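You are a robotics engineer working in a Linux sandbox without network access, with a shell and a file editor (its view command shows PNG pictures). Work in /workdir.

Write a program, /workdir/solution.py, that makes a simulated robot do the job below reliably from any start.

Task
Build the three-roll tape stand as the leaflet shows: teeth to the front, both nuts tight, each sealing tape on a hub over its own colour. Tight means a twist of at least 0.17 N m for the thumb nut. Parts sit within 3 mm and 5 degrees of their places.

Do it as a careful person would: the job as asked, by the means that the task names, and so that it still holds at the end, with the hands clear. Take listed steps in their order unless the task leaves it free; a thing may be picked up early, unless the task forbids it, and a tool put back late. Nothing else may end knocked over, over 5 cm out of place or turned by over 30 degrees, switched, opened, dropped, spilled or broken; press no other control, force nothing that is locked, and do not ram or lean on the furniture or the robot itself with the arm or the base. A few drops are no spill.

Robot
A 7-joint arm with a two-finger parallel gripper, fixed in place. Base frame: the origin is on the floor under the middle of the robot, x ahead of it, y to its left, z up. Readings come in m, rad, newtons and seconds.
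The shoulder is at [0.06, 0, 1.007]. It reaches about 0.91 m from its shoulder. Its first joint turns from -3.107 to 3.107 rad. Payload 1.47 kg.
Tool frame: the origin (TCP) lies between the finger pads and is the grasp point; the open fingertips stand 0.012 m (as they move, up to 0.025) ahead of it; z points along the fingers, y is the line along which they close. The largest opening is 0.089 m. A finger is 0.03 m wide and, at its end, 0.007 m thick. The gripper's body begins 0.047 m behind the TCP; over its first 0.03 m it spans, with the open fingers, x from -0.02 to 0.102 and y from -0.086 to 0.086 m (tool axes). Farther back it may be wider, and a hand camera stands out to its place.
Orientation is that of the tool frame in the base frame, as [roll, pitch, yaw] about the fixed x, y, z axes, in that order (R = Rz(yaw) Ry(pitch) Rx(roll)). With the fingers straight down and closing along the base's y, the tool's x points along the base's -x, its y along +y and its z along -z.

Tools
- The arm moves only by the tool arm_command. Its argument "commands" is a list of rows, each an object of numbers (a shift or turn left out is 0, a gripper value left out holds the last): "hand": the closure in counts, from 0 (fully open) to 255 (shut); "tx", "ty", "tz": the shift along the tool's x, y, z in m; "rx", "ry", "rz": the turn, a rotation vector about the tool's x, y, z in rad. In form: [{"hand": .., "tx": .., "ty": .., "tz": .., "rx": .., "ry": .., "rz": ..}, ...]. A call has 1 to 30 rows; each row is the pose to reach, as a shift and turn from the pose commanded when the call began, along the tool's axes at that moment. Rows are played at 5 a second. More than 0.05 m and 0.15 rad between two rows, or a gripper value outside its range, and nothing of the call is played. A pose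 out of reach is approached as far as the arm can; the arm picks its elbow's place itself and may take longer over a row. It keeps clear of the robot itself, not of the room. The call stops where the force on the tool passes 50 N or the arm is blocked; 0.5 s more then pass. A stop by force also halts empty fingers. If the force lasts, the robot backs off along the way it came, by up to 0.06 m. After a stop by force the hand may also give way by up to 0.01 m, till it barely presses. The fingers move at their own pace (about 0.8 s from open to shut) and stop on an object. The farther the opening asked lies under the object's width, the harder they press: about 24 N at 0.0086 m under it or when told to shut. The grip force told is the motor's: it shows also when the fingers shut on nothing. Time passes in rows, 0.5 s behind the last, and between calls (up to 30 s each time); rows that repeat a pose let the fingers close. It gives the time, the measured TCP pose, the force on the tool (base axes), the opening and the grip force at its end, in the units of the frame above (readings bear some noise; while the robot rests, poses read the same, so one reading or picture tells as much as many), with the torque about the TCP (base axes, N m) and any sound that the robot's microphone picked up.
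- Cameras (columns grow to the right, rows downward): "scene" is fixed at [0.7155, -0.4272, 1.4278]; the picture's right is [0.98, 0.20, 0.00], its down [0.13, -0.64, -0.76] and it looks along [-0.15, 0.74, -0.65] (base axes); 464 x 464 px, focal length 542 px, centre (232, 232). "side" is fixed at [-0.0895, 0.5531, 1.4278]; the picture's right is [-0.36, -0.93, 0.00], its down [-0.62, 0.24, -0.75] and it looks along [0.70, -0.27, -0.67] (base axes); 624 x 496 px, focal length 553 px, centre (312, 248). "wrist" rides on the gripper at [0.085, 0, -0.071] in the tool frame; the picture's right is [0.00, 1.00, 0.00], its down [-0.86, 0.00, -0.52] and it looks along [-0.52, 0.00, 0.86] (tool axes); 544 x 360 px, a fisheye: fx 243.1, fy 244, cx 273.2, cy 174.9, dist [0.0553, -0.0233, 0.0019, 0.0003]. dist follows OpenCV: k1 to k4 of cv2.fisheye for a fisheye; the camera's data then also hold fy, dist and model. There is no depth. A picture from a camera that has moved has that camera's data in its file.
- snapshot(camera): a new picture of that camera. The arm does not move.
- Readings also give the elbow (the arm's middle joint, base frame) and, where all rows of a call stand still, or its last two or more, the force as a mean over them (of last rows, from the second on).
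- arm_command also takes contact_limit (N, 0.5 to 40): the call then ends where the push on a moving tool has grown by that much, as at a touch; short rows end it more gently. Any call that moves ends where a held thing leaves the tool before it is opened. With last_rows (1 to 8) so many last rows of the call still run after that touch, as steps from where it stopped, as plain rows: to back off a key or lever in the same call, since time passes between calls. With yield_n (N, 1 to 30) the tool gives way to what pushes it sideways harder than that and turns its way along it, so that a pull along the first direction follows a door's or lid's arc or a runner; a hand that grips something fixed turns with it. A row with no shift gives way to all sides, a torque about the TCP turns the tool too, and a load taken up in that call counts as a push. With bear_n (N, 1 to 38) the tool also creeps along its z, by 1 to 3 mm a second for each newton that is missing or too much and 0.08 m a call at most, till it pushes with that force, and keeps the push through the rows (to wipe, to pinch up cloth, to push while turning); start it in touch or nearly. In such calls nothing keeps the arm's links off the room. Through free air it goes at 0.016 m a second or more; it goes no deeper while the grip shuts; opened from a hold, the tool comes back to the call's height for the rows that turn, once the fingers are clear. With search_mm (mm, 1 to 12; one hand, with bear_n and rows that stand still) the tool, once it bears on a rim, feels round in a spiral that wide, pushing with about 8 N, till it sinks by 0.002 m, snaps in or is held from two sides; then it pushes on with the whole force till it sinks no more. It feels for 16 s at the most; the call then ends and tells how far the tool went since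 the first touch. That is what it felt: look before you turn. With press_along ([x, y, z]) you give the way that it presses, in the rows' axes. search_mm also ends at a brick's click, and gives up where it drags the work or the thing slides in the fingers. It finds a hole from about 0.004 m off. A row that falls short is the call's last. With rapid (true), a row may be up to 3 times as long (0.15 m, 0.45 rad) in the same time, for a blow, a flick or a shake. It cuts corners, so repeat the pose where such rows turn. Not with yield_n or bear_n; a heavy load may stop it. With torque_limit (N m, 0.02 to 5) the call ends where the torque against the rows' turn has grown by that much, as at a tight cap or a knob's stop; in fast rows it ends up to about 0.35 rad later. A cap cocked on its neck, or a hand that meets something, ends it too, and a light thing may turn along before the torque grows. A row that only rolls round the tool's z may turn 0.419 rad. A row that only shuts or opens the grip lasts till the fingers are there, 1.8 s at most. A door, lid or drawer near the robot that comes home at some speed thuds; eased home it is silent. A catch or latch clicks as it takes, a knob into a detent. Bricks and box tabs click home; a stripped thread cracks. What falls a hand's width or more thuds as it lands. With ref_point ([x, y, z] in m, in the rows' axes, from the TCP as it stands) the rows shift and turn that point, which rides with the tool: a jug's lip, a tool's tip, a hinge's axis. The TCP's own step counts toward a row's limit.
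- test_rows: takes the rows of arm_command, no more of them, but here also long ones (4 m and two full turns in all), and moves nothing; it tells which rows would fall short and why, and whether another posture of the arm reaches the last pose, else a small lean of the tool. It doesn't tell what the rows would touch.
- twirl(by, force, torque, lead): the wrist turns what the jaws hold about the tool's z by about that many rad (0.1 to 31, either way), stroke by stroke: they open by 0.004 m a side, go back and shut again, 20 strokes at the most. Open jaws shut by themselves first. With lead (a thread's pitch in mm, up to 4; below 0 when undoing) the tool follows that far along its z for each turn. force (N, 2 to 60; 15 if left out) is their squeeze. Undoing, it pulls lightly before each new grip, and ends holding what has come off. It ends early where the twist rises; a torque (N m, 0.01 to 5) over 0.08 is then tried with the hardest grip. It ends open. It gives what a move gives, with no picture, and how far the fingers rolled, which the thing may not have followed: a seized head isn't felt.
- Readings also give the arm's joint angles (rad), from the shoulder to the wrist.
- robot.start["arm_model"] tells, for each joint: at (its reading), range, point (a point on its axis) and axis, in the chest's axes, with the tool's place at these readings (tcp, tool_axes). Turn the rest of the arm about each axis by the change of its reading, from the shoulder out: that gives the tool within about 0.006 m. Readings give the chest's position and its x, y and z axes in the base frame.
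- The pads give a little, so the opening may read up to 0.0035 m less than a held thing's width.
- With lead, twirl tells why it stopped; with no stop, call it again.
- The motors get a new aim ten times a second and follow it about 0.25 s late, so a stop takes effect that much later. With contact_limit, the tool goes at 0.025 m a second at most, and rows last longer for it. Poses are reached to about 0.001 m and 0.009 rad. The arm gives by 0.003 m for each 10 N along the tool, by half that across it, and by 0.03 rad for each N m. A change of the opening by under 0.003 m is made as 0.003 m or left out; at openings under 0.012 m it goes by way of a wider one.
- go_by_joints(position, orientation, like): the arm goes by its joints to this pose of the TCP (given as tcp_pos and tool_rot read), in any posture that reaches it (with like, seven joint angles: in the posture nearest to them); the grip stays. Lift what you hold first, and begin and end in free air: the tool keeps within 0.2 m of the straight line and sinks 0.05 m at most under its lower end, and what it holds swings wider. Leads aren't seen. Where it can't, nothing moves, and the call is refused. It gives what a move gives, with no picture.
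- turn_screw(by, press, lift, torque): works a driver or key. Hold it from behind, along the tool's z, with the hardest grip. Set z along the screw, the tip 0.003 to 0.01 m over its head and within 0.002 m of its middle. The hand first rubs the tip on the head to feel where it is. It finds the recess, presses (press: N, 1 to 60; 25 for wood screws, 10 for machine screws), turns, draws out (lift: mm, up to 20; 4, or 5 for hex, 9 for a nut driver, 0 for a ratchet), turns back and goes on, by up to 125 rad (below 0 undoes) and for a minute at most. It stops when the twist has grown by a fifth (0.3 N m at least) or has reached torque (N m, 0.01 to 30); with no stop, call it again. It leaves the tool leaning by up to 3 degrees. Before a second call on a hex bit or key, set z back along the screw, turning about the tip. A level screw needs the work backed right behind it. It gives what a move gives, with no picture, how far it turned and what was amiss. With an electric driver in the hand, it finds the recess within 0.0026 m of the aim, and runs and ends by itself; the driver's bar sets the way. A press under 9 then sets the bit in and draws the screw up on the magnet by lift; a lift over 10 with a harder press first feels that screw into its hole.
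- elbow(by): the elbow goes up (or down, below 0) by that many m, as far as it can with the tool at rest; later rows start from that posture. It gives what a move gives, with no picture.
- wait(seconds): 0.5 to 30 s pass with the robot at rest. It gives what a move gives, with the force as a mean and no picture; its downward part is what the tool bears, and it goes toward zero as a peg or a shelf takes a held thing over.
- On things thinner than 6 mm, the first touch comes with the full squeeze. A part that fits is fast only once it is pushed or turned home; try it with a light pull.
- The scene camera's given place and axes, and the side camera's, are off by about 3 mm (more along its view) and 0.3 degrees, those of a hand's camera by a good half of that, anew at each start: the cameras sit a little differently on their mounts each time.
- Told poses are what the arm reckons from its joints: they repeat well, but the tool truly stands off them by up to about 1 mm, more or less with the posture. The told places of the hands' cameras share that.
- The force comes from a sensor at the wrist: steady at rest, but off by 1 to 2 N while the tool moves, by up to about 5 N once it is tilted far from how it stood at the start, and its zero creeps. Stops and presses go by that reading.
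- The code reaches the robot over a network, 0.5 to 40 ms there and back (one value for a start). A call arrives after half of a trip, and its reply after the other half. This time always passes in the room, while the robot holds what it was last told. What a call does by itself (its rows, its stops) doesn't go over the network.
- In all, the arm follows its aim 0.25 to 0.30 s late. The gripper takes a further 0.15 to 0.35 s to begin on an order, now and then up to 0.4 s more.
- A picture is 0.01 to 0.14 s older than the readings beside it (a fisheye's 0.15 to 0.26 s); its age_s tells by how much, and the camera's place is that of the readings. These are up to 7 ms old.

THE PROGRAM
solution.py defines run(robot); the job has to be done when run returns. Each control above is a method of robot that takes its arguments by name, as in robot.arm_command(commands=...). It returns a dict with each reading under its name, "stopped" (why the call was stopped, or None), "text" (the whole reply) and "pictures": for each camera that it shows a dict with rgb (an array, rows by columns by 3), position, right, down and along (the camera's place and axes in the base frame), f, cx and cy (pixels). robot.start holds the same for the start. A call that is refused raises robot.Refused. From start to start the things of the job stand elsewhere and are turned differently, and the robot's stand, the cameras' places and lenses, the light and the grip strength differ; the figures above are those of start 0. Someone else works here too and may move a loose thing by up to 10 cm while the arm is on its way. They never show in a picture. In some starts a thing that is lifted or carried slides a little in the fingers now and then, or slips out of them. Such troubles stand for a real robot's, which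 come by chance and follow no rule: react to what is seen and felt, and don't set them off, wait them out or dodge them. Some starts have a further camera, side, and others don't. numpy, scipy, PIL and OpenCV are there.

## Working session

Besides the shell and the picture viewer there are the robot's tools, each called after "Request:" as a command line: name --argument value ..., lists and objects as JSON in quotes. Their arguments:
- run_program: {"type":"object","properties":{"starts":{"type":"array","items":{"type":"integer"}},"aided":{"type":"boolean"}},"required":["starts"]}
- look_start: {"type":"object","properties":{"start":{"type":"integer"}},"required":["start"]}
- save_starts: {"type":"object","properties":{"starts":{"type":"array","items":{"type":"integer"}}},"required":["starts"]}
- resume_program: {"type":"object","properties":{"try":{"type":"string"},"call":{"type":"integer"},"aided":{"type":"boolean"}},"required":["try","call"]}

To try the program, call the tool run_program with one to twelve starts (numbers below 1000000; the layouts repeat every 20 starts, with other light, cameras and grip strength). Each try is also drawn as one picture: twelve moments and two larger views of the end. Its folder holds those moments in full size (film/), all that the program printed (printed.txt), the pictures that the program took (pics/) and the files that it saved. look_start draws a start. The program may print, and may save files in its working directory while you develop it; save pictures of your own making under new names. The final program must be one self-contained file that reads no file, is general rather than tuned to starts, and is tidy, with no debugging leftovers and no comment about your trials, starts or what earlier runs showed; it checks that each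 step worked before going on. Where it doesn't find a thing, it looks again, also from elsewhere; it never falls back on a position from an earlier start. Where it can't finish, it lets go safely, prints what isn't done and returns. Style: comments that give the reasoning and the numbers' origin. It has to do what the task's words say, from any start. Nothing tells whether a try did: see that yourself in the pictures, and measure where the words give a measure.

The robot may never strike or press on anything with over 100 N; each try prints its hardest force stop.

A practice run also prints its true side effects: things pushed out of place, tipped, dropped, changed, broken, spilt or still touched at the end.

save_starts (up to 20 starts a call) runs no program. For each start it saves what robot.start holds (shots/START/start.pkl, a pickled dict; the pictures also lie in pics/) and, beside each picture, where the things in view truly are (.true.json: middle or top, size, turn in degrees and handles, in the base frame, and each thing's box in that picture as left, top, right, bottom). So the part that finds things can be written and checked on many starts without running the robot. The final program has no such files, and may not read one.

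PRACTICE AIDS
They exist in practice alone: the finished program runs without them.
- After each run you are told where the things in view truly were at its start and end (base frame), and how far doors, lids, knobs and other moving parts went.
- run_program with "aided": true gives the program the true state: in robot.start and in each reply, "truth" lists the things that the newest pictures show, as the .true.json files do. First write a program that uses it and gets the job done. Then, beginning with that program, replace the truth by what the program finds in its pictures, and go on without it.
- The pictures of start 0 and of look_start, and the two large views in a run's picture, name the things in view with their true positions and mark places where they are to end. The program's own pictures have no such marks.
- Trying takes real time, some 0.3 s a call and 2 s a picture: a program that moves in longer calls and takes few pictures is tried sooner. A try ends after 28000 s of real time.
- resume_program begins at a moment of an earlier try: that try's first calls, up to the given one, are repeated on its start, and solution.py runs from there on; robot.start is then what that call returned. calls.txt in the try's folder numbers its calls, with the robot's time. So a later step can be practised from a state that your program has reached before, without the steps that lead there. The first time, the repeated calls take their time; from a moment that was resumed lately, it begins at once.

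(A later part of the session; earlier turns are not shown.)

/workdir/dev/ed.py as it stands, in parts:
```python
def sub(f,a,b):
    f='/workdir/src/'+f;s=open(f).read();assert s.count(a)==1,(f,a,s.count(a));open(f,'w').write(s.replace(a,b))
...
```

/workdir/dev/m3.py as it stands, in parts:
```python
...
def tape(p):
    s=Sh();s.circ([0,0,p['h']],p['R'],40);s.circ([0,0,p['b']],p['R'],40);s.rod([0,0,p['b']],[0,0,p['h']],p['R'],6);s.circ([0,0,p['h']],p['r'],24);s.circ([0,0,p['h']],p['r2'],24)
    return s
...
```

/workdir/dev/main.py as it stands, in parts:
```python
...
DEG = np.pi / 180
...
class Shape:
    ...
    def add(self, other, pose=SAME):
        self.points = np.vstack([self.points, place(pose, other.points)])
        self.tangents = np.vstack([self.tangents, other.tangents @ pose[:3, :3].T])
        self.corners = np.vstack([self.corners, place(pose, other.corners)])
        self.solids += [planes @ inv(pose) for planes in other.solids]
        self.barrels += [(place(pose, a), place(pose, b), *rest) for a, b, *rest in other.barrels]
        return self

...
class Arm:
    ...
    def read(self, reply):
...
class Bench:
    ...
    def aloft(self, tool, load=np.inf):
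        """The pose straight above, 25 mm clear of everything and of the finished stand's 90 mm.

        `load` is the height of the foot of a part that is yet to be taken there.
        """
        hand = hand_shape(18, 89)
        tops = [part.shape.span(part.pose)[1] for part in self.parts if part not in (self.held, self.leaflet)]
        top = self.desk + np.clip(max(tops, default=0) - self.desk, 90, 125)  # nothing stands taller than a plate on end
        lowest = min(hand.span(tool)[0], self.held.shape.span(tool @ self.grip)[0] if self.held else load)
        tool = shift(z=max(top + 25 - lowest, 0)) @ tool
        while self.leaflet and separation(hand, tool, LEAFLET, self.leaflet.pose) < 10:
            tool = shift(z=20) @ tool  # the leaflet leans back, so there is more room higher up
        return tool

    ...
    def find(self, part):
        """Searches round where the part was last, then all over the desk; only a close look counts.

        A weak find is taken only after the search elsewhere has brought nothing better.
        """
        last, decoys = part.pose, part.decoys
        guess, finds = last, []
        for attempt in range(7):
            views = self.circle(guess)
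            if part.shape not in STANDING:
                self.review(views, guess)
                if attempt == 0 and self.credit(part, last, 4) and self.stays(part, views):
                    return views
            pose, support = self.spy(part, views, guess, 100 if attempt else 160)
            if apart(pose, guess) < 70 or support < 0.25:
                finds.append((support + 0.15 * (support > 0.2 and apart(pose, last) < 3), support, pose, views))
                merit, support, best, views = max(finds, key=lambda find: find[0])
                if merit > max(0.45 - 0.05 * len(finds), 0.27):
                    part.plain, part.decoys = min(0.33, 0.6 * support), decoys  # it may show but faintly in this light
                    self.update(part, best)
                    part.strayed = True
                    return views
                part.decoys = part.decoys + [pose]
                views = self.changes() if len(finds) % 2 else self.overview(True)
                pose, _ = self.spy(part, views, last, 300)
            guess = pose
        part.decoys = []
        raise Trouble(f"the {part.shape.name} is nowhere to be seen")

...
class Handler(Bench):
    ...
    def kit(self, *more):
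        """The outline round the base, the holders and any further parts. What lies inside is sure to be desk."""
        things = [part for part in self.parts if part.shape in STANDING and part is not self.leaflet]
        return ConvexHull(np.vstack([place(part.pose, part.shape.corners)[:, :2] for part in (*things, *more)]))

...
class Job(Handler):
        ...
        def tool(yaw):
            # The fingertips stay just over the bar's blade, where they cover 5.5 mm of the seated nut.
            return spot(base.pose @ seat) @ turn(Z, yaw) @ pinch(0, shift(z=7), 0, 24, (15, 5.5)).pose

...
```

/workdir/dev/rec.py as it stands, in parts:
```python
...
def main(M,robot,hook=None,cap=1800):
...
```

```bash
cd /workdir; sed -n 1,290p src/g_job.py
```

```text
# ---------------------------------------------------------------- picking and placing

class Handler(Bench):
    def __init__(self, robot):
        super().__init__(robot)
        self.handling = handlings()
        self.grasp = None
        self.dice = np.random.default_rng(0)

    def room(self, tool, grasp, part):
        """How many mm the hand keeps from the desk and from all parts but this one."""
        hand = hand_shape(grasp.width, grasp.opening)
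        room = hand.span(tool)[0] - self.desk
        for shape, pose in self.others(part):
            if room > -1:
                room = min(room, separation(hand, tool, shape, pose))
        return room

    def roomy(self, part, poses, grasp, fall=0):
        """Those of the part's poses where the hand has room for this grasp, each with a cost for how tight it is."""
        for pose in poses:
            tool = pose @ grasp.pose
            if tool[2, 2] < -np.cos(68 * DEG) and abs(tool[2, 1]) < 0.72:
                room = self.room(shift(z=fall) @ tool, grasp, part)
                if room > -1:  # the models are no finer than that
                    cost = max(10 - room, 0) / 20 + max(2 - room, 0) / 2 + 3 * abs(tool[2, 1])
                    yield cost + part.failures * self.dice.random(), pose  # not the same mistake again

    def easiest(self, part, poses, grasp, bound, fall=0):
        """Of the part's poses, the one where the grasp leaves the hand most room and the arm most ease."""
        best, least = None, bound
        for cost, pose in sorted(self.roomy(part, poses, grasp, fall), key=lambda entry: entry[0]):
            if cost < least:
                tool = pose @ grasp.pose
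                over = self.aloft(backed(tool, 65), part.shape.span(pose)[0] + 65)
                cost += self.arm.posture(over, [backed(tool, 65), tool], bound=least - cost)[1]
            if cost < least:
                best, least = pose, cost
        return best, least

    def handy(self, part, pose):
        """Whether a grasp that serves at the part's seat could easily take it from this pose."""
        starts = [pose @ alike for alike in part.shape.symmetries]
        return any(self.easiest(part, starts, grasp, 3.0)[0] is not None for grasp in self.handling[part.shape].fitting)

    def choose(self, part, grasps, ends, fall=0):
        """The best way to take the part where it lies and put it at one of the ends, or None."""
        starts = [part.pose @ alike for alike in part.shape.symmetries]
        best, least = None, 30.0
        for grasp in sorted(grasps, key=lambda grasp: grasp.cost):
            start, taking = self.easiest(part, starts, grasp, least - grasp.cost)
            if start is not None:
                end, putting = self.easiest(part, ends, grasp, least - grasp.cost - taking, fall)
                if end is not None:
                    best, least = Way(grasp, start, end), grasp.cost + taking + putting
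        return best

    def kit(self, *more):
        """The outline round the base, the holders and any further parts. What lies inside is sure to be desk."""
        things = [part for part in self.parts if part.shape in STANDING and part is not self.leaflet]
        return ConvexHull(np.vstack([place(part.pose, part.shape.corners)[:, :2] for part in (*things, *more)]))

    def places(self, part):
        """Lists of free poses to lay the part down in, the most useful attitude first."""
        if part.shape in (TAPE, ROLL):
            rails = [self.holder.pose @ pose for pose in RAIL_PLACES]
            yield [pose @ yaw @ flip for pose in rails if self.fits_in(part, shift(z=12) @ pose, 3)
                   for yaw in yaws(20) for flip in part.shape.flips]
        kit, spots = self.kit(), []
        for x, y in itertools.product(*map(np.arange, kit.min_bound, kit.max_bound, (20, 20))):
            reach = self.arm.reach(shift(x, y))
            if (kit.equations @ (x, y, 1)).max() < -30 and 300 < reach < 640:
                room = self.clearance([(x, y, self.desk + 3)], part)
                spots.append((min(room, 80) - abs(reach - 450) / 10, shift(x, y, self.desk)))
        chosen = []
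        for _, pose in sorted(spots, key=lambda entry: -entry[0]):
            if len(chosen) < 3 and all(apart(pose, other) > 50 for other in chosen):
                chosen.append(pose)
        for rest in self.handling[part.shape].rests:
            poses = [at @ shift(z=-part.shape.span(rest)[0]) @ yaw @ rest for at in chosen for yaw in yaws(30)]
            poses = [pose for pose in poses if self.fits_in(part, pose, 8)]
            yield [pose for pose in poses if self.handy(part, pose)]
            yield poses

    def tool_for(self, pose):
        return pose @ inv(self.grip)

    def holds(self):
        """Whether the part is still between the fingers; if not, it counts as lost."""
        self.arm.rest()
        if self.held and self.arm.width < 0.35 * self.grasp.width:
            self.held.pose = self.arm.pose @ self.grip
            self.held.lost, self.held = True, None
        return self.held is not None

    def regrip(self, view):
        """Refits the held part, which may have slid down between the pads and turned a little."""
        if not self.holds():
            raise Trouble("a part slipped out of the fingers")
        part, held = self.held, view.tool @ self.grip
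        axes = view.tool @ turn(Y, np.arctan2(-view.tool[2, 0], -view.tool[2, 2]))  # z is the way down
        fits = []
        for slid in (0, 3, 6, 9, 12, 15):
            spread = (1, 1, 2, 0.005, 0.04, 0.01) if slid else (0.5, 1, 0.5, 0.005, 0.01, 0.01)
            pose, support = refine([view], part.shape, shift(*slid * axes[:3, 2]) @ held, spread,
                                   reaches=(4, 4, 2.5, 1.5, 1.5), axes=axes)
            fits.append((support - (0.05 + 0.003 * slid if slid else 0), pose))
        merit, pose = max(fits, key=lambda fit: fit[0])
        part.pose = pose if merit > 0.2 else held
        self.grip = inv(view.tool) @ part.pose

    def pick(self, part, way):
        arm, grasp = self.arm, way.grasp
        part.pose = way.start
        part.failures += 1
        self.go(backed(part.pose @ grasp.pose, 65), [part.pose @ grasp.pose], grasp.opening)
        first = self.look()
        self.track(part, [first], 5)
        arm.move(backed(part.pose @ grasp.pose, 28))
        second = self.look()
        self.track(part, [second], 3)
        self.track(part, [first, second])
        part.lost = True  # until the fingers have it
        if arm.feel(part.pose @ grasp.pose, 6) > 4:
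            raise Trouble(f"the fingers met something at the {part.shape.name}")
        arm.jaws(0)
        if not -5 < arm.width - grasp.width < 3:  # the pads give by up to 3.5 mm
            if arm.width < 2 and part.failures > 1:
                part.decoys.append(part.pose)
            arm.jaws(grasp.opening)
            raise Trouble(f"the fingers missed the {part.shape.name}")
        self.held, self.grasp, self.grip = part, grasp, inv(arm.pose) @ part.pose
        part.lost, part.failures, part.decoys = False, 0, []
        arm.move(backed(arm.aim, 15), 5)
        self.rise()
        self.regrip(self.look())

    def carry(self, end, above):
        """Brings the held part over its end pose."""
        last, goal = self.tool_for(end), self.tool_for(shift(z=above) @ end)
        if self.held.shape is ROLL and self.grip[2, 2] < -0.3:
            # The hub is loose in the roll, but with upright fingers its flange stays on top however the wrist spins.
            upright = spot(goal) @ turn(Z, heading(goal)) @ DOWN
            if self.arm.posture(self.aloft(upright), [goal, last])[1] < 30:
                self.rise()
                self.arm.travel(self.aloft(upright), [goal, last], self.aloft)
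                return self.arm.move(goal)
        self.go(goal, [last])

    def let_go(self):
        part, arm = self.held, self.arm
        part.pose, part.lost = arm.pose @ self.grip, True  # until it has been seen at rest
        arm.jaws(self.grasp.width + self.handling[part.shape].release)
        self.held = None
        arm.move(backed(arm.aim, 20), 10)
        arm.move(shift(z=30) @ arm.aim)

    def lay(self, end):
        self.carry(end, 25)
        self.regrip(self.look())
        self.arm.move(self.tool_for(shift(z=10) @ end), 10)
        self.arm.feel(self.tool_for(shift(z=-2) @ end), 3)
        part = self.held
        self.let_go()
        part.pose = end

    def shunt(self, part):
        """Lays the part down in the open, in an attitude from which it can be fitted or turned further."""
        for ends in self.places(part):
            way = self.choose(part, self.handling[part.shape].turning, ends)
            if way:
                self.pick(part, way)
                self.lay(way.end)
                return True
        return False

    def exits(self, part):
        """Level ways along which the part could slide, as headings and lengths; the most freeing first."""
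        shape, others, kit, ways = part.shape, self.others(part), self.kit(part), []
        flat = levelled(shape, part.pose)
        flat = shift(z=self.desk - shape.span(flat)[0]) @ flat

        def gaps(pose):
            return np.array([separation(shape, pose, other, at) for other, at in others])

        least = gaps(part.pose).clip(max=0) - 2
        long = flat[:3, np.ptp(shape.corners, axis=0).argmax()]
        for angle in np.arange(0, 360, 10) * DEG:
            yaw = turn(Z, np.arctan2(long[1], long[0]) + angle)
            step = SAME
            for length in range(20, 181, 20):
                steps = (shift(*place(yaw, (20, aside, 0))) @ step for aside in (0, -3, 3))  # what it grazes guides it
                step = next((step for step in steps if (gaps(step @ part.pose) > least).all()), None)
                if step is None:
                    break
                end = step @ flat @ shift(*shape.corners.mean(0))
                astray = max((kit.equations @ (*end[:2, 3], 1)).max() - 10, 0) + max(self.arm.reach(end) - 660, 0)
                askew = np.sin(2 * angle) ** 2  # pushed at a corner, it only swings aside
                cost = length / 10 + astray / 3 + 30 * askew - min(gaps(step @ flat).min(), 25)
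                ways.append((cost + 10 * part.failures * self.dice.random(), yaw, length))
        return [way[1:] for way in sorted(ways, key=lambda way: way[0])]

    def stroke(self, part, yaw, length):
        """The tool's first and last pose to push the part along that way with shut fingertips, or None."""
        hand, middle = hand_shape(0, 0), place(part.pose, part.shape.corners.mean(0))
        line = shift(*middle[:2], self.desk) @ yaw
        # The tips go just over the desk, a holder or the base; much over the part's middle they would ride over it.
        heights = [height for height in (3, 8, 17, 27, 40) if self.desk + height < middle[2] + 4]
        # Their flat side steers best, their edge fits into more gaps, and a leaning hand reaches farther.
        holds = [(0, 90), (0, 270), (0, 0), (0, 180), (30, 90), (30, 270), (30, 180)]
        for (lean, spin), height in itertools.product(holds, heights):
            tips = pinch(0, shift(z=height) @ turn(Z, spin * DEG), lean, 0, (15 - lean / 2, 0), 0)
            tools = {x: line @ shift(x) @ tips.pose for x in range(-140, 201, 5)}
            touch = next((x for x in range(-130, 1, 5) if separation(hand, tools[x], part.shape, part.pose) < -1), None)
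            if touch is not None:
                first, last = tools[touch - 10], tools[touch + length]
                if (all(self.room(tools[x], tips, part) > 1 for x in range(touch - 10, touch + length + 1, 10))
                        and self.arm.posture(self.aloft(first), [first, last], bound=10)[1] < 10):
                    return first, last
        return None

    def rake(self, part):
        """Pushes a part that no grasp can take out into the open."""
        arm = self.arm
        for yaw, length in self.exits(part)[:60]:
            stroke = self.stroke(part, yaw, length)
            if stroke:
                first, last = stroke
                self.go(shift(z=45) @ first, stroke, 0)
                part.lost, part.failures = True, part.failures + 1
                if arm.feel(first, 3) < 4:
                    pushed = max(length - arm.feel(last, 5), 0)
                    part.pose = shift(*pushed * yaw[:3, 0]) @ part.pose
                    arm.anchor()
                    arm.move(shift(*-4 * yaw[:3, 0]) @ arm.aim)
                arm.move(shift(z=45) @ arm.aim)
                return True
        return False

    def set_aside(self):
        """Lays down what the fingers hold, as it is held."""
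        part = self.held
        grasp = self.grasp._replace(pose=inv(self.grip))
        for ends in self.places(part):
            end, _ = self.easiest(part, ends, grasp, 30.0, fall=4)
            if end is not None:
                return self.lay(end)
        self.arm.feel(shift(z=self.desk - part.shape.span(self.arm.pose @ self.grip)[0]) @ self.arm.pose)
        self.let_go()

    def offer(self, target, seat):
        """Lines the held part up over its seat by what the camera sees and lowers it. Tells if it got there."""
        arm, handling = self.arm, self.handling[self.held.shape]
        self.carry(target.pose @ seat, handling.looks[0])
        for height in handling.looks[1:]:
            view = self.look()
            self.regrip(view)
            self.track(target, [view], 2 if target is self.base else 4)
            arm.move(self.tool_for(shift(z=height) @ target.pose @ seat), 15)
        goal = self.tool_for(target.pose @ seat)
        arm.feel(shift(z=-1.5) @ goal)
        if not handling.fall and arm.pose[2, 3] - goal[2, 3] > 2 and self.holds():
            arm.play([arm.aim] * 3, bear_n=6, search_mm=3, press_along=(-arm.pose[2, :3]).tolist())
            arm.anchor()
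        return arm.pose[2, 3] - goal[2, 3] < max(handling.fall, 2.5)

    def bring(self, parts, target, seats):
        """Takes one of the parts to one of the seats on the target or, if no grasp serves for that, a step nearer."""
        for group in ([part for part in parts if part.strayed], parts):
            for move in (lambda part: self.transfer(part, target, seats), self.shunt, self.rake):
                if any(map(move, group)):
                    return
        for part in parts:
            part.lost = True  # a fresh look may show more room
        raise Trouble(f"the {parts[0].shape.name} can't be taken where it lies")

    def transfer(self, part, target, seats):
        handling = self.handling[part.shape]
        way = seats and self.choose(part, handling.fitting, [target.pose @ seat for seat in seats], handling.fall or 2)
        if not way:
            return False
        seat = inv(target.pose) @ way.end
        self.pick(part, way)
        # A part can turn unseen about the fingers' closing line, so later tries aim beside the seat, across that line.
        across = np.cross(Z, (seat @ way.grasp.pose)[:3, 1])
        for aside in (0, 0, 1.7, -1.7, 3.4, -3.4):
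            try:
                if self.offer(target, shift(*aside * across) @ seat):
```

```bash
cd /workdir; sed -n 290,570p src/g_job.py
```

```text
                if self.offer(target, shift(*aside * across) @ seat):
                    break
            except Trouble:
                if not (target.lost and self.holds()):
                    raise
                self.find(target)
        else:
            for twin in self.of(part.shape):  # one of them may be in the seat already
                twin.lost = twin is not part and twin not in self.riders(self.base)
            raise Trouble(f"the {part.shape.name} doesn't go in")
        self.let_go()
        self.confirm(part, target, seat)
        return True

    def confirm(self, part, target, seat):
        """Looks whether the part sits; unless it clearly does, it stays lost, to be looked at from all round."""
        view = self.look()
        part.pose = target.pose @ seat
        self.track(target, [view])
        part.pose = target.pose @ seat
        self.stays(part, [view])


# ---------------------------------------------------------------- the job

NUT_SEATS = [shift(x, STUD_Y, POST_TOP + 15) for x in (-STUD_X, STUD_X)]  # on the 8 mm bar
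THREAD = 5.3  # a nut slips down its stud till this far over its seat; the pitch is 0.8 mm
# The flange goes to the right, with the tape and flange together centred in the bay.
ROLL_SEATS = [shift(x - 0.75, AXLE_Y, AXLE_Z) @ TIPPED for x in BAYS]

Step = namedtuple("Step", "name parts action")


class Job(Handler):
    def __init__(self, robot):
        super().__init__(robot)
        self.tapes = []      # from the left bay to the right
        self.inspected = False

    def match_colours(self, patches, views):
        """Pairs tapes and patches so that their hues agree best."""
        face = 22 * Shape.spokes(Z, 24) + 12 * Z
        tapes = self.of(TAPE)
        tints = {tape: unit(sum(view.tint(place(tape.pose, face)) for view in views)) for tape in tapes}
        self.tapes = max(itertools.permutations(tapes),
                         key=lambda order: sum(tints[tape] @ unit(patch) for tape, patch in zip(order, patches)))

    def draw_base(self):
        """Draws the base nearer if the wrist would have to go beyond 690 mm; it reaches 724."""
        arm, base = self.arm, self.base
        # The wrist is over the studs, and 135 mm to the right of a roll, for which the hand leans.
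        spots = [(x, STUD_Y, 0) for x in (-STUD_X, STUD_X)] + [(SLOTS[0], 0, 0), (BAYS[2] + 135, AXLE_Y, 0)]

        def farthest(pose):
            return np.linalg.norm((place(pose, spots) - arm.shoulder)[:, :2], axis=1).max()

        if farthest(base.pose) < 690 or self.riders(base):
            return False
        points = np.vstack([place(pose, shape.points) for shape, pose in self.others(base)])
        points[:, 2] = self.desk + 10

        def cost(step):
            pose = base.pose @ nudge(step)
            return (np.hypot(*step[:2]) + 100 * abs(step[5])
                    + 5 * max(35 - BASE.clearance(place(inv(pose), points)), 0))

        ticks = range(-120, 121, 15)
        steps = [(x, y, 0, 0, 0, yaw * DEG) for x in ticks for y in ticks for yaw in range(-45, 46, 15)]
        goal = base.pose @ nudge(min((step for step in steps if farthest(base.pose @ nudge(step)) < 680), key=cost))
        # The fingers go into the two middle slots and take the 29 mm between them.
        grasps = [pinch(lean / 20, shift(z=BASE_TOP) @ turn(Z, yaw * DEG), lean, 29, (15, 6 - lean / 4), 6)
                  for yaw in (90, -90) for lean in (0, 10)]
        way = self.choose(base, grasps, [goal])
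        if not way:
            raise Trouble("the base is out of reach")
        grasp = way.grasp.pose
        self.go(shift(z=70) @ base.pose @ grasp, [base.pose @ grasp, goal @ grasp], 35)
        self.track(base, [self.look()], 5)
        arm.move(shift(z=15) @ base.pose @ grasp)
        base.lost = True  # it twists in the fingers by several degrees, so it has to be found anew
        if arm.feel(base.pose @ grasp) > 3:
            raise Trouble("the fingers missed the base's slots")
        arm.jaws(0)
        try:
            # At 18 N the base is over the payload, so it slides on the desk; the arm lags under the drag.
            arm.move(goal @ grasp, 6, within=25)
        finally:
            arm.anchor()
            base.pose = arm.pose @ inv(grasp)
            base.pose = shift(*base.pose[:2, 3], self.desk) @ turn(Z, heading(base.pose))
            arm.jaws(35)
        arm.move(shift(z=70) @ arm.aim)
        return True

    def tighten(self, nut, seat):
        """Runs the nut down its thread, then turns on in steps till the wrist reads a clear excess of twist."""
        arm, base = self.arm, self.base

        def tool(yaw):
            # The fingertips stay just over the bar's blade, where they cover 5.5 mm of the seated nut.
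            return spot(base.pose @ seat) @ turn(Z, yaw) @ pinch(0, shift(z=7), 0, 24, (15, 5.5)).pose

        outward = arm.azimuth(nut.pose)
        yaw = outward + min(np.arange(-180, 180, 30) * DEG,
                            key=lambda angle: arm.posture(tool(outward + angle))[1] + abs(angle) / 3)
        self.go(shift(z=35) @ tool(yaw), [tool(yaw)], 36)
        view = self.look()
        self.track(base, [view])
        self.track(nut, [view])
        nut.lost = True
        if arm.feel(tool(yaw)) > 3:
            raise Trouble("the fingers met something at the thumb nut")
        for part in self.of(PLATE) + self.of(BAR):
            part.fast = True
        # Six turns seat the nut. The hand creeps up by as much as 1 mm a stroke, so it is set anew after each turn.
        for _ in range(12):
            arm.read(arm.robot.twirl(by=6.3, torque=0.2, lead=0.8))
            seated = "twist" in (arm.stopped or "")
            if arm.width < 30:
                arm.jaws(36)
            arm.anchor()
            arm.move(tool(heading(arm.pose)), 3)
            if seated:
                break
        twists = [0.0]
        if seated:
            zero = arm.torque[2]
            arm.jaws(0)
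            # The twist grows by about 0.03 N m a step and reads to 0.02; the fingers slip near 0.35.
            while len(twists) < 9 and min(twists[-2:]) < 0.24:
                arm.play([arm.aim @ turn(Z, 0.025 * k) for k in (1, 2, 3)])
                twists.append(arm.torque[2] - zero)
        arm.jaws(34)
        arm.move(shift(z=45) @ arm.aim)
        nut.tight = max(twists) > 0.21
        self.confirm(nut, base, seat)

    def fit_roll(self, tape, seat):
        """One move toward the tape's seat: onto the rails, then a hub into it, then both into the stand."""
        if tape.shape is ROLL:
            return self.bring([tape], self.base, [seat] if tape.pose[2, 2] > 0.9 else [])
        if abs(tape.pose[2, 2]) < 0.995 or abs(tape.pose[2, 3] - self.desk - 37) > 3:
            return self.bring([tape], self.holder, [])
        hubs = sorted(self.of(HUB), key=lambda hub: apart(hub.pose, tape.pose))
        lost = next((hub for hub in hubs if hub.lost), None)
        if lost:
            self.find_tape(tape)
            return tape.shape is TAPE and self.find(lost)
        tape.pose = spot(tape.pose)
        self.bring(hubs, tape, yaws(20))
        for hub in hubs:
            if not hub.lost and sits(HUB, hub.pose, tape.pose):
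                self.parts.remove(hub)
                tape.shape = ROLL

    def find_tape(self, tape):
        """Finds a tape and, if a hub is missing, sees whether that is in it."""
        last = tape.pose
        if tape.shape is ROLL:
            self.parts.append(Part(HUB, last, lost=True))
        tape.shape = TAPE
        views = self.find(tape)
        hub = next((hub for hub in reversed(self.of(HUB)) if hub.lost), None)

        def support(shape, pose):
            return refine(views, shape, pose, (0.5, 0.5, 0.5, 0.01, 0.01, 0.01), self.others(tape), (2.5, 1.5))[1]

        # A flange hides the core's edge and adds its own. On a level top it stands 8 mm proud.
        fits = [(max(support(roll_shape(proud), pose) for proud in (0, 4, 8)) + 0.02 * pose[:3, 2] @ last[:3, 2], pose)
                for pose in (tape.pose, tape.pose @ DOWN) if pose[2, 2] > -0.3]
        merit, pose = max(fits, key=lambda fit: fit[0])
        # The faces of a tape on its rim may not show; it keeps its hub till it is seen lying flat without one.
        if hub and merit + 0.1 * (pose[2, 2] < 0.5) > support(TAPE, tape.pose):
            self.parts.remove(hub)
            tape.shape, tape.pose = ROLL, spun(ROLL, pose)
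        elif hub and apart(hub.pose, last) < 1:
            hub.pose = tape.pose

    def inspect(self):
        """Looks the stand over from all round; what doesn't show where it should counts as lost."""
        views = self.circle(self.base.pose, 140)
        self.track(self.base, views)
        for part in self.riders(self.base):
            self.stays(part, views)
        self.inspected = True

    def sitting(self, shape, seat):
        return next((part for part in self.of(shape)
                     if not part.lost and sits(shape, part.pose, self.base.pose @ seat)), None)

    def on_stud(self, seat):
        """The nut on this seat's stud and its height over the seat. It may be on the thread, so it is never pulled."""
        for nut in self.of(NUT):
            x, y, height = place(inv(self.base.pose @ seat), nut.pose[:3, 3])
            if not nut.lost and np.hypot(x, y) < 6 and -5 < height < THREAD + 4:
                return nut, height
        return None, 0

    def progress(self):
        """The leaflet's steps that aren't done, in order; and the parts that are in their seats."""
        steps, seated = [], []

        def fit(shape, seats):
            free = [part for part in self.of(shape) if part not in seated]
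            self.bring(free, self.base, seats)

        rod_seats = [shift(0, ROD_Y, ROD_Z) @ yaw @ TIPPED for yaw in yaws(180)]
        for shape, seats in [*((PLATE, [shift(x, 0, SLOT_FLOOR)]) for x in SLOTS),
                             (ROD, rod_seats), (BAR, [shift(0, STUD_Y, POST_TOP)])]:
            seated.append(self.sitting(shape, seats[0]))
            if not seated[-1]:
                steps.append(Step(f"fitting a {shape.name}", self.of(shape), functools.partial(fit, shape, seats)))
        for seat in NUT_SEATS:
            nut, height = self.on_stud(seat)
            seated.append(nut)
            if not nut:
                seats = [shift(z=THREAD) @ seat @ yaw for yaw in yaws(30)]
                steps.append(Step("fitting a thumb nut", self.of(NUT), functools.partial(fit, NUT, seats)))
            elif not nut.tight or height > 2.5:
                steps.append(Step("tightening a thumb nut", [], functools.partial(self.tighten, nut, seat)))
        for tape, seat in zip(self.tapes, ROLL_SEATS):
            if tape is self.sitting(ROLL, seat):
                seated.append(tape)
            else:
                steps.append(Step("fitting a roll of tape", [tape], functools.partial(self.fit_roll, tape, seat)))
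        return steps, seated

    def advance(self):
        """Makes one move toward the finished stand. Returns False once there is none left."""
        if self.holds():
            self.set_aside()
        # A hub may be hidden under its tape, so it is searched for only once that is on the rails.
        lost = next((part for part in self.parts if part.lost and part.shape is not HUB), None)
        steps, seated = self.progress()
        if lost in self.tapes:
            self.find_tape(lost)
        elif lost:
            self.find(lost)
        elif steps:
            self.inspected = False
            litter = [part for part in self.riders(self.base) if part not in seated + steps[0].parts]
            if not self.draw_base() and not any(map(self.shunt, litter)):
                steps[0].action()
        elif self.inspected:
            return False
        else:
            self.inspect()
        return True

    def build(self):
        self.match_colours(*self.survey())
        troubles = 0
        for _ in range(150):  # 18 moves if all goes well
            try:
                if not self.advance():
                    return
            except (Trouble, self.arm.robot.Refused) as trouble:
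                print(f"Trying again: {trouble}")
                troubles += 1
                if troubles > 25:
                    break


def run(robot):
    job = Job(robot)
    try:
        job.build()
    except (Trouble, robot.Refused) as trouble:
        print(f"Giving up: {trouble}")
    try:
        if job.holds():
            job.set_aside()
        job.rise()
    except (Trouble, robot.Refused) as trouble:
        print(f"The hand could not be cleared: {trouble}")
    left = [step.name for step in job.progress()[0]] if job.tapes else ["everything"]
    print("Not done: " + ", ".join(left) if left else "The tape stand is built.")
```

```bash
cd /workdir/dev; python - <<'EOF'
from ed import sub
sub('g_job.py' if False else '../src/g_job.py','''            # The twist grows by about 0.03 N m a step and reads to 0.02; the fingers slip near 0.35.
            while len(twists) < 9 and min(twists[-2:]) < 0.24:''','''            # The twist grows by about 0.03 N m a step and reads to 0.02; it dips if the pads ride over a
            # corner of the nut, and they slip near 0.35.
            while len(twists) < 17 and min(twists[-2:]) < 0.24:''')
EOF
cat ed.py; cd ..; grep -n "len(twists)" -B3 -A3 src/g_job.py; cat dev/build.sh; cat dev/drops.py; cat dev/rec.py
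```

```text
def sub(f,a,b):
    f='/workdir/src/'+f;s=open(f).read();assert s.count(a)==1,(f,a,s.count(a));open(f,'w').write(s.replace(a,b))
def between(f,a,z,b):
    """replace from the start of a up to (not including) z"""
    f='/workdir/src/'+f;s=open(f).read();assert s.count(a)==1,(f,a,s.count(a));i=s.index(a);j=s.index(z,i+len(a)) if z else len(s);open(f,'w').write(s[:i]+b+s[j:])
417-            arm.jaws(0)
418-            # The twist grows by about 0.03 N m a step and reads to 0.02; it dips if the pads ride over a
419-            # corner of the nut, and they slip near 0.35.
420:            while len(twists) < 17 and min(twists[-2:]) < 0.24:
421-                arm.play([arm.aim @ turn(Z, 0.025 * k) for k in (1, 2, 3)])
422-                twists.append(arm.torque[2] - zero)
423-        arm.jaws(34)
#!/bin/bash
cd /workdir; cat src/[a-z]_*.py > dev/main.py
"""Development harness: opens the fingers on the way now and then, to practise the recoveries."""
import numpy as np,time,os
def make(chances,stop_after=None,skip_nuts=False,most=4):
    def hook(M,say):
        rng=np.random.default_rng(int(time.time()*1000)%2**31+os.getpid());done=[]
        carry=M.Handler.carry
        def c(s,end,above):
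            p=s.held;a=s.arm
            if p not in done and len(done)<most and M.apart(end,p.pose)>60 and rng.random()<chances.get(p.shape.name,0):
                done.append(p);f=rng.uniform(0,1.1);goal=s.aloft(s.tool_for(M.shift(z=above)@end))
                def at(f):
                    f=min(f,1);g=M.gap(a.pose,goal);P=a.pose@M.nudge(g*f);P[:3,3]=a.pose[:3,3]+f*(goal[:3,3]-a.pose[:3,3]);return s.aloft(P)
                P,Q=at(f),at(f+rng.uniform(0,90)/M.apart(a.pose,goal))
                try:
                    s.go(P)
                except M.Trouble as e:
                    say('harness',e);return carry(s,end,above)
                a.jaws(min(s.grasp.width+25,89));a.rest();a.jaws(0)
                say('DROP',p.shape.name,'f %.2f'%f,(a.pose@s.grip)[:3,3].round())
                try: s.go(Q)
                except M.Trouble: pass
                raise M.Trouble('dropped on purpose')
            return carry(s,end,above)
        M.Handler.carry=c
        progress=M.Job.progress
        def m(s):
            L,S=progress(s)
            if skip_nuts: L=[x for x in L if 'nut' not in x.name]
            if stop_after: L=[x for x in L if any(n in x.name for n in stop_after)]
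            return L,S
        M.Job.progress=m
    return hook
def resumed(runs,then=None,moves=150):
    """Takes the job's state from the log of the try that is being resumed."""
    import glob,pickle,rec
    def hook(M,say):
        init=M.Job.__init__;found={}
        def i(s,robot):
            now=robot.start
            for f in [f for r in runs for f in glob.glob(f'/workdir/runs/{r}*/log.pkl')]:
                L=pickle.load(open(f,'rb'))
                k=[n for n,c in enumerate(L['calls']) if abs(c[2].get('t',-9)-now['t'])<40 and np.allclose(c[2]['tcp_pos'],now['tcp_pos'],atol=4e-4)]
                S=[st for st in L['states'] if any(0<=st['call']-n-1<=2 for n in k)]
                if S: break
            st=S[0];n=int(f.split('start')[1].split('/')[0].split('_')[0]);say('resuming',f,st['call'])
            first=L.get('start') or pickle.load(open(f'/workdir/shots/{n%20}/start.pkl','rb'))
            robot.start=dict(first);init(s,robot);s.arm.read(now);rec.LOG['start']={k:v for k,v in first.items() if k!='pictures'}
            SH={x.name:x for x in vars(M).values() if isinstance(x,M.Shape)}
            s.parts=[M.Part(SH[a],p.copy(),l) for a,p,l in st['parts']]
            for p,d in zip(s.parts,st.get('more',[])): vars(p).update(d)
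            if 'more' not in st:
                for p in s.parts: p.strayed=p.shape is M.PLATE and abs(p.pose[2,2])<.99
            s.base=s.of(M.BASE)[0];s.leaflet=(s.of(M.LEAFLET)+[None])[0];s.holder=s.of(M.HOLDER)[0];s.desk=st['desk'];s.arm.mount[:]=st['mount']
            s.tapes=[s.parts[k] for k in st['tapes']] if 'tapes' in st else s.of(M.TAPE)
            s.panorama=[M.View(d['picture'],d['tool'],d['width'],s.arm.mount) for d in L['views'][:3]]
        M.Job.__init__=i
        M.Job.survey=lambda s:(0,0);M.Job.match_colours=lambda s,a,b:None
        adv=M.Job.advance;count=[0]
        def a(s):
            count[0]+=1;return count[0]<=moves and adv(s)
        M.Job.advance=a
        if then: then(M,say)
    return hook
"""Development recorder: keeps every view, fit and call of a run, and logs the job's decisions."""
import sys,pickle,json,time,contextlib,traceback
import numpy as np
LOG={'views':[],'fits':[],'calls':[],'spies':[],'states':[]}
NAMES={'base':'tape stand base','tape on its hub':'sealing tape'}
def truth_near(M,part,pose=None):
    c=part.shape.corners;c=M.place(part.pose if pose is None else pose,(c.min(0)+c.max(0))/2)
    L=[t for d in [k[2] for k in LOG['calls'] if k[0]=='snapshot'][-1:] for t in d.get('truth',[]) if t['name']==NAMES.get(part.shape.name,part.shape.name)]
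    if not L: return ''
    t=min(L,key=lambda t:np.linalg.norm(np.array(t['centre'])*1000-c))
    return f"err {(c-np.array(t['centre'])*1000).round(0)} tilt {t['tilt']}"
def g6(M,a,b): return (M.gap(a,b)*[1,1,1,1e3,1e3,1e3]).round(1)
def install(M,robot):
    np.set_printoptions(precision=1,suppress=True,linewidth=200)
    t0=time.time()
    def say(*a): print(f"[{len(LOG['calls'])} v{len(LOG['views'])-1} {time.time()-t0:.0f}s]",*a)
    init=M.View.__init__
    def vinit(s,picture,tool,width,mount,heeded=None):
        init(s,picture,tool,width,mount,heeded)
        if heeded is not None: s.n=[i for i,d in enumerate(LOG['views']) if d['picture'] is picture][0];return
        s.n=len(LOG['views'])
        LOG['views'].append(dict(picture=picture,tool=tool.copy(),width=width,mount=mount.copy()))
    M.View.__init__=vinit
    ref=M.refine;last=[0]
    def refine(views,shape,pose,*a,**k):
        p,q=ref(views,shape,pose,*a,**k);last[0]=q
        return p,q
    M.refine=refine
    def keep(views,part,pose,q): LOG['fits'].append(dict(views=[v.n for v in views],shape=part.shape.name,after=pose.copy(),support=q,mount=views[0].mount.copy()))
    def state(s): return dict(parts=[(p.shape.name,p.pose.copy(),p.lost) for p in s.parts],more=[{k:v for k,v in vars(p).items() if k not in('shape','pose','lost')} for p in s.parts],tapes=[s.parts.index(t) for t in s.tapes],held=s.held is not None,desk=s.desk,mount=s.arm.mount.copy(),call=len(LOG['calls']))
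    def wrap(cls,name):
        f=getattr(cls,name)
        def deco(g): setattr(cls,name,lambda s,*a,**k:g(f,s,*a,**k))
        return deco
    @wrap(M.Bench,'refit')
    def _(f,s,part,views,*a):
        b=part.pose;r=f(s,part,views,*a);keep(views,part,part.pose,last[0])
        say('  refit',part.shape.name,g6(M,b,part.pose),'%.2f'%last[0],'' if r else 'WEAK '+truth_near(M,part));return r
    bo=M.best_of
    def best_of(views,shape,poses,*a):
        p,q=bo(views,shape,poses,*a);part=M.Part(shape,poses[0]);keep(views,part,p,q)
        say('  best',shape.name,p[:3,3].round(0),'up',p[2,:3].round(2).tolist(),'%.2f'%q,truth_near(M,part,p));return p,q
    M.best_of=best_of
    for nm in ('spy','spy_standing'):
      @wrap(M.Bench,nm)
      def _(f,s,part,views,centre,radius,**k):
        LOG['spies'].append(dict(state(s),shape=part.shape.name,pose=part.pose.copy(),views=[v.n for v in views],centre=centre.copy(),radius=radius,k=k,index=s.parts.index(part) if part in s.parts else None));n=len(LOG['spies'])-1
        p,q=f(s,part,views,centre,radius,**k);LOG['spies'][n]['found']=(p,q);say('spy',n,'r',radius,part.shape.name,p[:3,3].round(0),'up',p[2,:3].round(2).tolist(),'%.2f'%q,truth_near(M,part,p));return p,q
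    @wrap(M.Bench,'stays')
    def _(f,s,part,views):
        if part.fast: return f(s,part,views)
        Q=[];M.refine=lambda *a,**k:(Q.append(ref(*a,**k)),Q[-1])[1]
        try: r=f(s,part,views)
        finally: M.refine=refine
        p,q=max(Q[1:],key=lambda t:t[1]);keep(views,part,part.pose,Q[0][1])
        say('  stays' if r else '  GONE',part.shape.name,len(views),'%.2f/%.2f'%(Q[0][1],q),g6(M,part.pose,p).round().astype(int),truth_near(M,part));return r
    @wrap(M.Handler,'regrip')
    def _(f,s,view):
        b=s.grip;f(s,view);p=s.held;q=ref([view],p.shape,p.pose,(.1,.1,.1,0,0,0),reaches=(1.5,))[1];keep([view],p,p.pose,q)
        d=(M.gap(np.eye(4),s.grip@M.inv(b))*[1,1,1,1e3,1e3,1e3]).round(1)
        say('  held',p.shape.name,d,'%.2f'%q,'w%.1f'%s.arm.width,truth_near(M,p),'SLID' if np.linalg.norm(d[:3])>2.5 else '')
    @wrap(M.Handler,'choose')
    def _(f,s,part,*a):
        w=f(s,part,*a)
        say('choose',part.shape.name,w and ('cost %.1f w%d lean %.0f/%.0f room %.1f'%(w.grasp.cost,w.grasp.width,*[np.degrees(np.arcsin((p@w.grasp.pose)[2,0])) for p in (w.start,w.end)],s.room(w.start@w.grasp.pose,w.grasp,part)),w.end[:3,3].round().tolist(),w.end[2,:3].round(1).tolist()));return w
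    @wrap(M.Arm,'feel')
    def _(f,s,*a):
        n=len(LOG['calls']);r=f(s,*a);say('  feel left %.1f'%r,'calls',len(LOG['calls'])-n,s.force);return r
    @wrap(M.Handler,'offer')
    def _(f,s,target,seat):
        r=f(s,target,seat);say('  offer',r,s.held and g6(M,target.pose@seat,s.arm.pose@s.grip));return r
    @wrap(M.Handler,'rake')
    def _(f,s,part):
        b=part.pose;r=f(s,part);say('RAKE',part.shape.name,r,b[:3,3].round(),(part.pose-b)[:3,3].round());return r
    @wrap(M.Job,'find_tape')
    def _(f,s,tape):
        f(s,tape);say('tape is',tape.shape.name,tape.pose[:3,3].round(),tape.pose[2,:3].round(2))
    @wrap(M.Job,'advance')
    def _(f,s):
        LOG['states'].append(state(s));say('ADVANCE',[x.name for x in s.progress()[0]][:1],[p.shape.name for p in s.parts if p.lost]);return f(s)
    @wrap(M.Job,'tighten')
    def _(f,s,nut,seat):
        n=len(LOG['calls']);f(s,nut,seat)
        say('  tight',nut.tight,[(round(c[2]['fingers rolled'],1),(c[2]['stopped'] or '')[4:9]) for c in LOG['calls'][n:] if c[0]=='twirl'],[c[2]['wrist_torque'][2] for c in LOG['calls'][n:] if c[0]=='arm_command' and c[1]['commands'][-1]['rz']==.075])
    return say
class Spy:
    def __init__(s,r,cap): s.t0=time.time();s.cap=cap;s.r=r; s.start=r.start; s.Refused=r.Refused
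    def __getattr__(s,n):
        def f(**k):
            if time.time()-s.t0>s.cap: raise TimeoutError('real time cap')
            try: d=getattr(s.r,n)(**k)
            except s.r.Refused as e:
                LOG['calls'].append((n,k,{'refused':str(e)},len(LOG['views'])));print('REFUSED',n,e,k if n!='arm_command' else '');raise
            LOG['calls'].append((n,k,{a:b for a,b in d.items() if a not in('pictures','text')},len(LOG['views'])))
            for a in set(d)-KNOWN:
                if not a.startswith(('stopped in','stops so')) and SEEN.get(a)!=d[a]: SEEN.update({a:d[a]} if 'hardest' in a else {});print('NEWKEY',len(LOG['calls']),n,a,d[a])
            if d.get('stopped') and 'contact_limit' not in k and n!='twirl': print('   STOP',len(LOG['calls']),n,d['stopped'][:90])
            return d
        return f
SEEN={}
KNOWN={'taken','stopped','text','t','tcp_pos','tool_rot','ft_force','wrist_torque','width','grasp_force','joint angles','elbow','chest position','chest axes','pictures','truth','mean force','fingers rolled','strokes',"joints allow a turn about the tool's z of",'the tool went since the first touch'}
def main(M,robot,hook=None,cap=1800):
    out=open('log.txt','w',buffering=1)
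    try:
        with contextlib.redirect_stdout(out):
            say=install(M,robot);LOG['start']={k:v for k,v in robot.start.items() if k!='pictures'}
            if hook: hook(M,say)
            M.run(Spy(robot,cap))
    except Exception as e:
        traceback.print_exc(file=out);print('FAILED',repr(e))
    finally:
        pickle.dump(LOG,open('log.pkl','wb'));out.close()
        print(open('log.txt').read().splitlines()[-1][:200])
```

```bash
cd /workdir; sh dev/build.sh; awk 'length>120{print FILENAME": "FNR": "length}' dev/main.py; python -m pyflakes dev/main.py 2>&1 | head; python -m pycodestyle --max-line-length=120 dev/main.py 2>&1 | head; python - <<'EOF'
import ast,re
s=open('/workdir/dev/main.py').read()
t=ast.parse(s)
names=set()
for n in ast.walk(t):
    if isinstance(n,(ast.FunctionDef,ast.ClassDef)): names.add(n.name)
    if isinstance(n,ast.Name) and isinstance(n.ctx,ast.Store): names.add(n.id)
    if isinstance(n,ast.Attribute) and isinstance(n.ctx,ast.Store): names.add(n.attr)
    if isinstance(n,ast.arg): names.add(n.arg)
for n in sorted(names):
    if len(re.findall(r'\b'+n+r'\b',s))<2: print('once',n)
# unused locals
for f in ast.walk(t):
    if isinstance(f,ast.FunctionDef):
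        st={n.id for n in ast.walk(f) if isinstance(n,ast.Name) and isinstance(n.ctx,ast.Store)}|{a.arg for a in f.args.args}
        ld={n.id for n in ast.walk(f) if isinstance(n,ast.Name) and isinstance(n.ctx,ast.Load)}
        u=st-ld-{'_','self'}
        if u: print(f.name,u)
EOF
grep -n -i "trial\|start \|earlier\|debug\|truth\|open(" dev/main.py; grep -n -B3 "^# -----" dev/main.py | head -80
```

```text
dev/main.py: 1032: 121
python3.13: No module named pyflakes
python3.13: No module named pycodestyle
1273:Way = namedtuple("Way", "grasp start end")              # the part's poses as taken and as put
1390:            if start is not None:
26-    """A step did not work out."""
27-
28-
29:# ---------------------------------------------------------------- poses
--
97-TIPPED, ROLLED = turn(Y, np.pi / 2), turn(X, np.pi / 2)
98-
99-
100:# ---------------------------------------------------------------- models of the parts
--
385-)
386-
387-
388:# ---------------------------------------------------------------- models of the hand
--
435-def hand_shape(width, opening):
436-    return Shape("hand").add(fingers_shape(width, opening)).add(BODY)
437-
438:# ---------------------------------------------------------------- seeing
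--
748-        mount[:] = unpack(amounts)[0]
749-    return base @ unpack(amounts)[1], support
750-
751:# ---------------------------------------------------------------- the arm
--
955-        return View(self.robot.snapshot(camera="wrist")["pictures"]["wrist"], self.pose, self.width, self.mount)
956-
957-
958:# ---------------------------------------------------------------- knowing where things are
--
1267-        raise Trouble(f"the {carrier.shape.name} is nowhere to be seen")
1268-
1269-
1270:# ---------------------------------------------------------------- how each part is handled
--
1336-    }
1337-
1338-
1339:# ---------------------------------------------------------------- picking and placing
--
1646-        self.stays(part, [view])
1647-
1648-
1649:# ---------------------------------------------------------------- the job
```

```bash
cd /workdir/dev; python - <<'EOF'
from ed import sub
import glob
for f in ('c_vision.py','d_arm.py'):
    p='/workdir/src/'+f;s=open(p).read();open(p,'w').write('\n\n'+s.lstrip('\n'))
sub('e_job.py','''        top = self.desk + np.clip(max(tops, default=0) - self.desk, 90, 125)  # nothing stands taller than a plate on end
''','''        top = self.desk + np.clip(max(tops, default=0) - self.desk, 90, 125)  # a plate on end is the tallest
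''')
sub('e_job.py','''                merit, support, best, views = max(finds, key=lambda find: find[0])
''','''                merit, support, best, views = max(finds, key=lambda find: find[0])
                # With each vain search the bar sinks toward the 0.25 that a chance likeness can get.
''')
sub('g_job.py','''            if tool[2, 2] < -np.cos(68 * DEG) and abs(tool[2, 1]) < 0.72:
''','''            # Leaning farther, the gripper's body lies on the desk; the closing line may tilt by 46 degrees.
            if tool[2, 2] < -np.cos(68 * DEG) and abs(tool[2, 1]) < 0.72:
''')
sub('g_job.py','''            if (kit.equations @ (x, y, 1)).max() < -30 and 300 < reach < 640:
''','''            if (kit.equations @ (x, y, 1)).max() < -30 and 300 < reach < 640:  # where the hand can lean any way
''')
sub('g_job.py','''        if self.held and self.arm.width < 0.35 * self.grasp.width:
''','''        if self.held and self.arm.width < 0.35 * self.grasp.width:  # on the 8 mm rod they may read 4.5 mm
''')
sub('g_job.py','''            fits.append((support - (0.05 + 0.003 * slid if slid else 0), pose))
''','''            fits.append((support - (0.05 + 0.003 * slid if slid else 0), pose))  # a slide has to show clearly
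''')
sub('g_job.py','''        if abs(tape.pose[2, 2]) < 0.995 or abs(tape.pose[2, 3] - self.desk - 37) > 3:
''','''        # Only on the rails, 25 mm high, has the hub's axle room under the tape.
        if abs(tape.pose[2, 2]) < 0.995 or abs(tape.pose[2, 3] - self.desk - 37) > 3:
''')
sub('g_job.py','''        nut.tight = max(twists) > 0.21
''','''        nut.tight = max(twists) > 0.21  # the task's 0.17 N m and twice what the reading errs
''')
EOF
cd ..; sh dev/build.sh; awk 'length>120{print FILENAME": "FNR": "length}' dev/main.py; grep -n " $" dev/main.py | head; cp dev/main.py solution.py; python -c "import solution; print('ok')"; wc solution.py
```

```text
ok
 1908 12218 93993 solution.py
```

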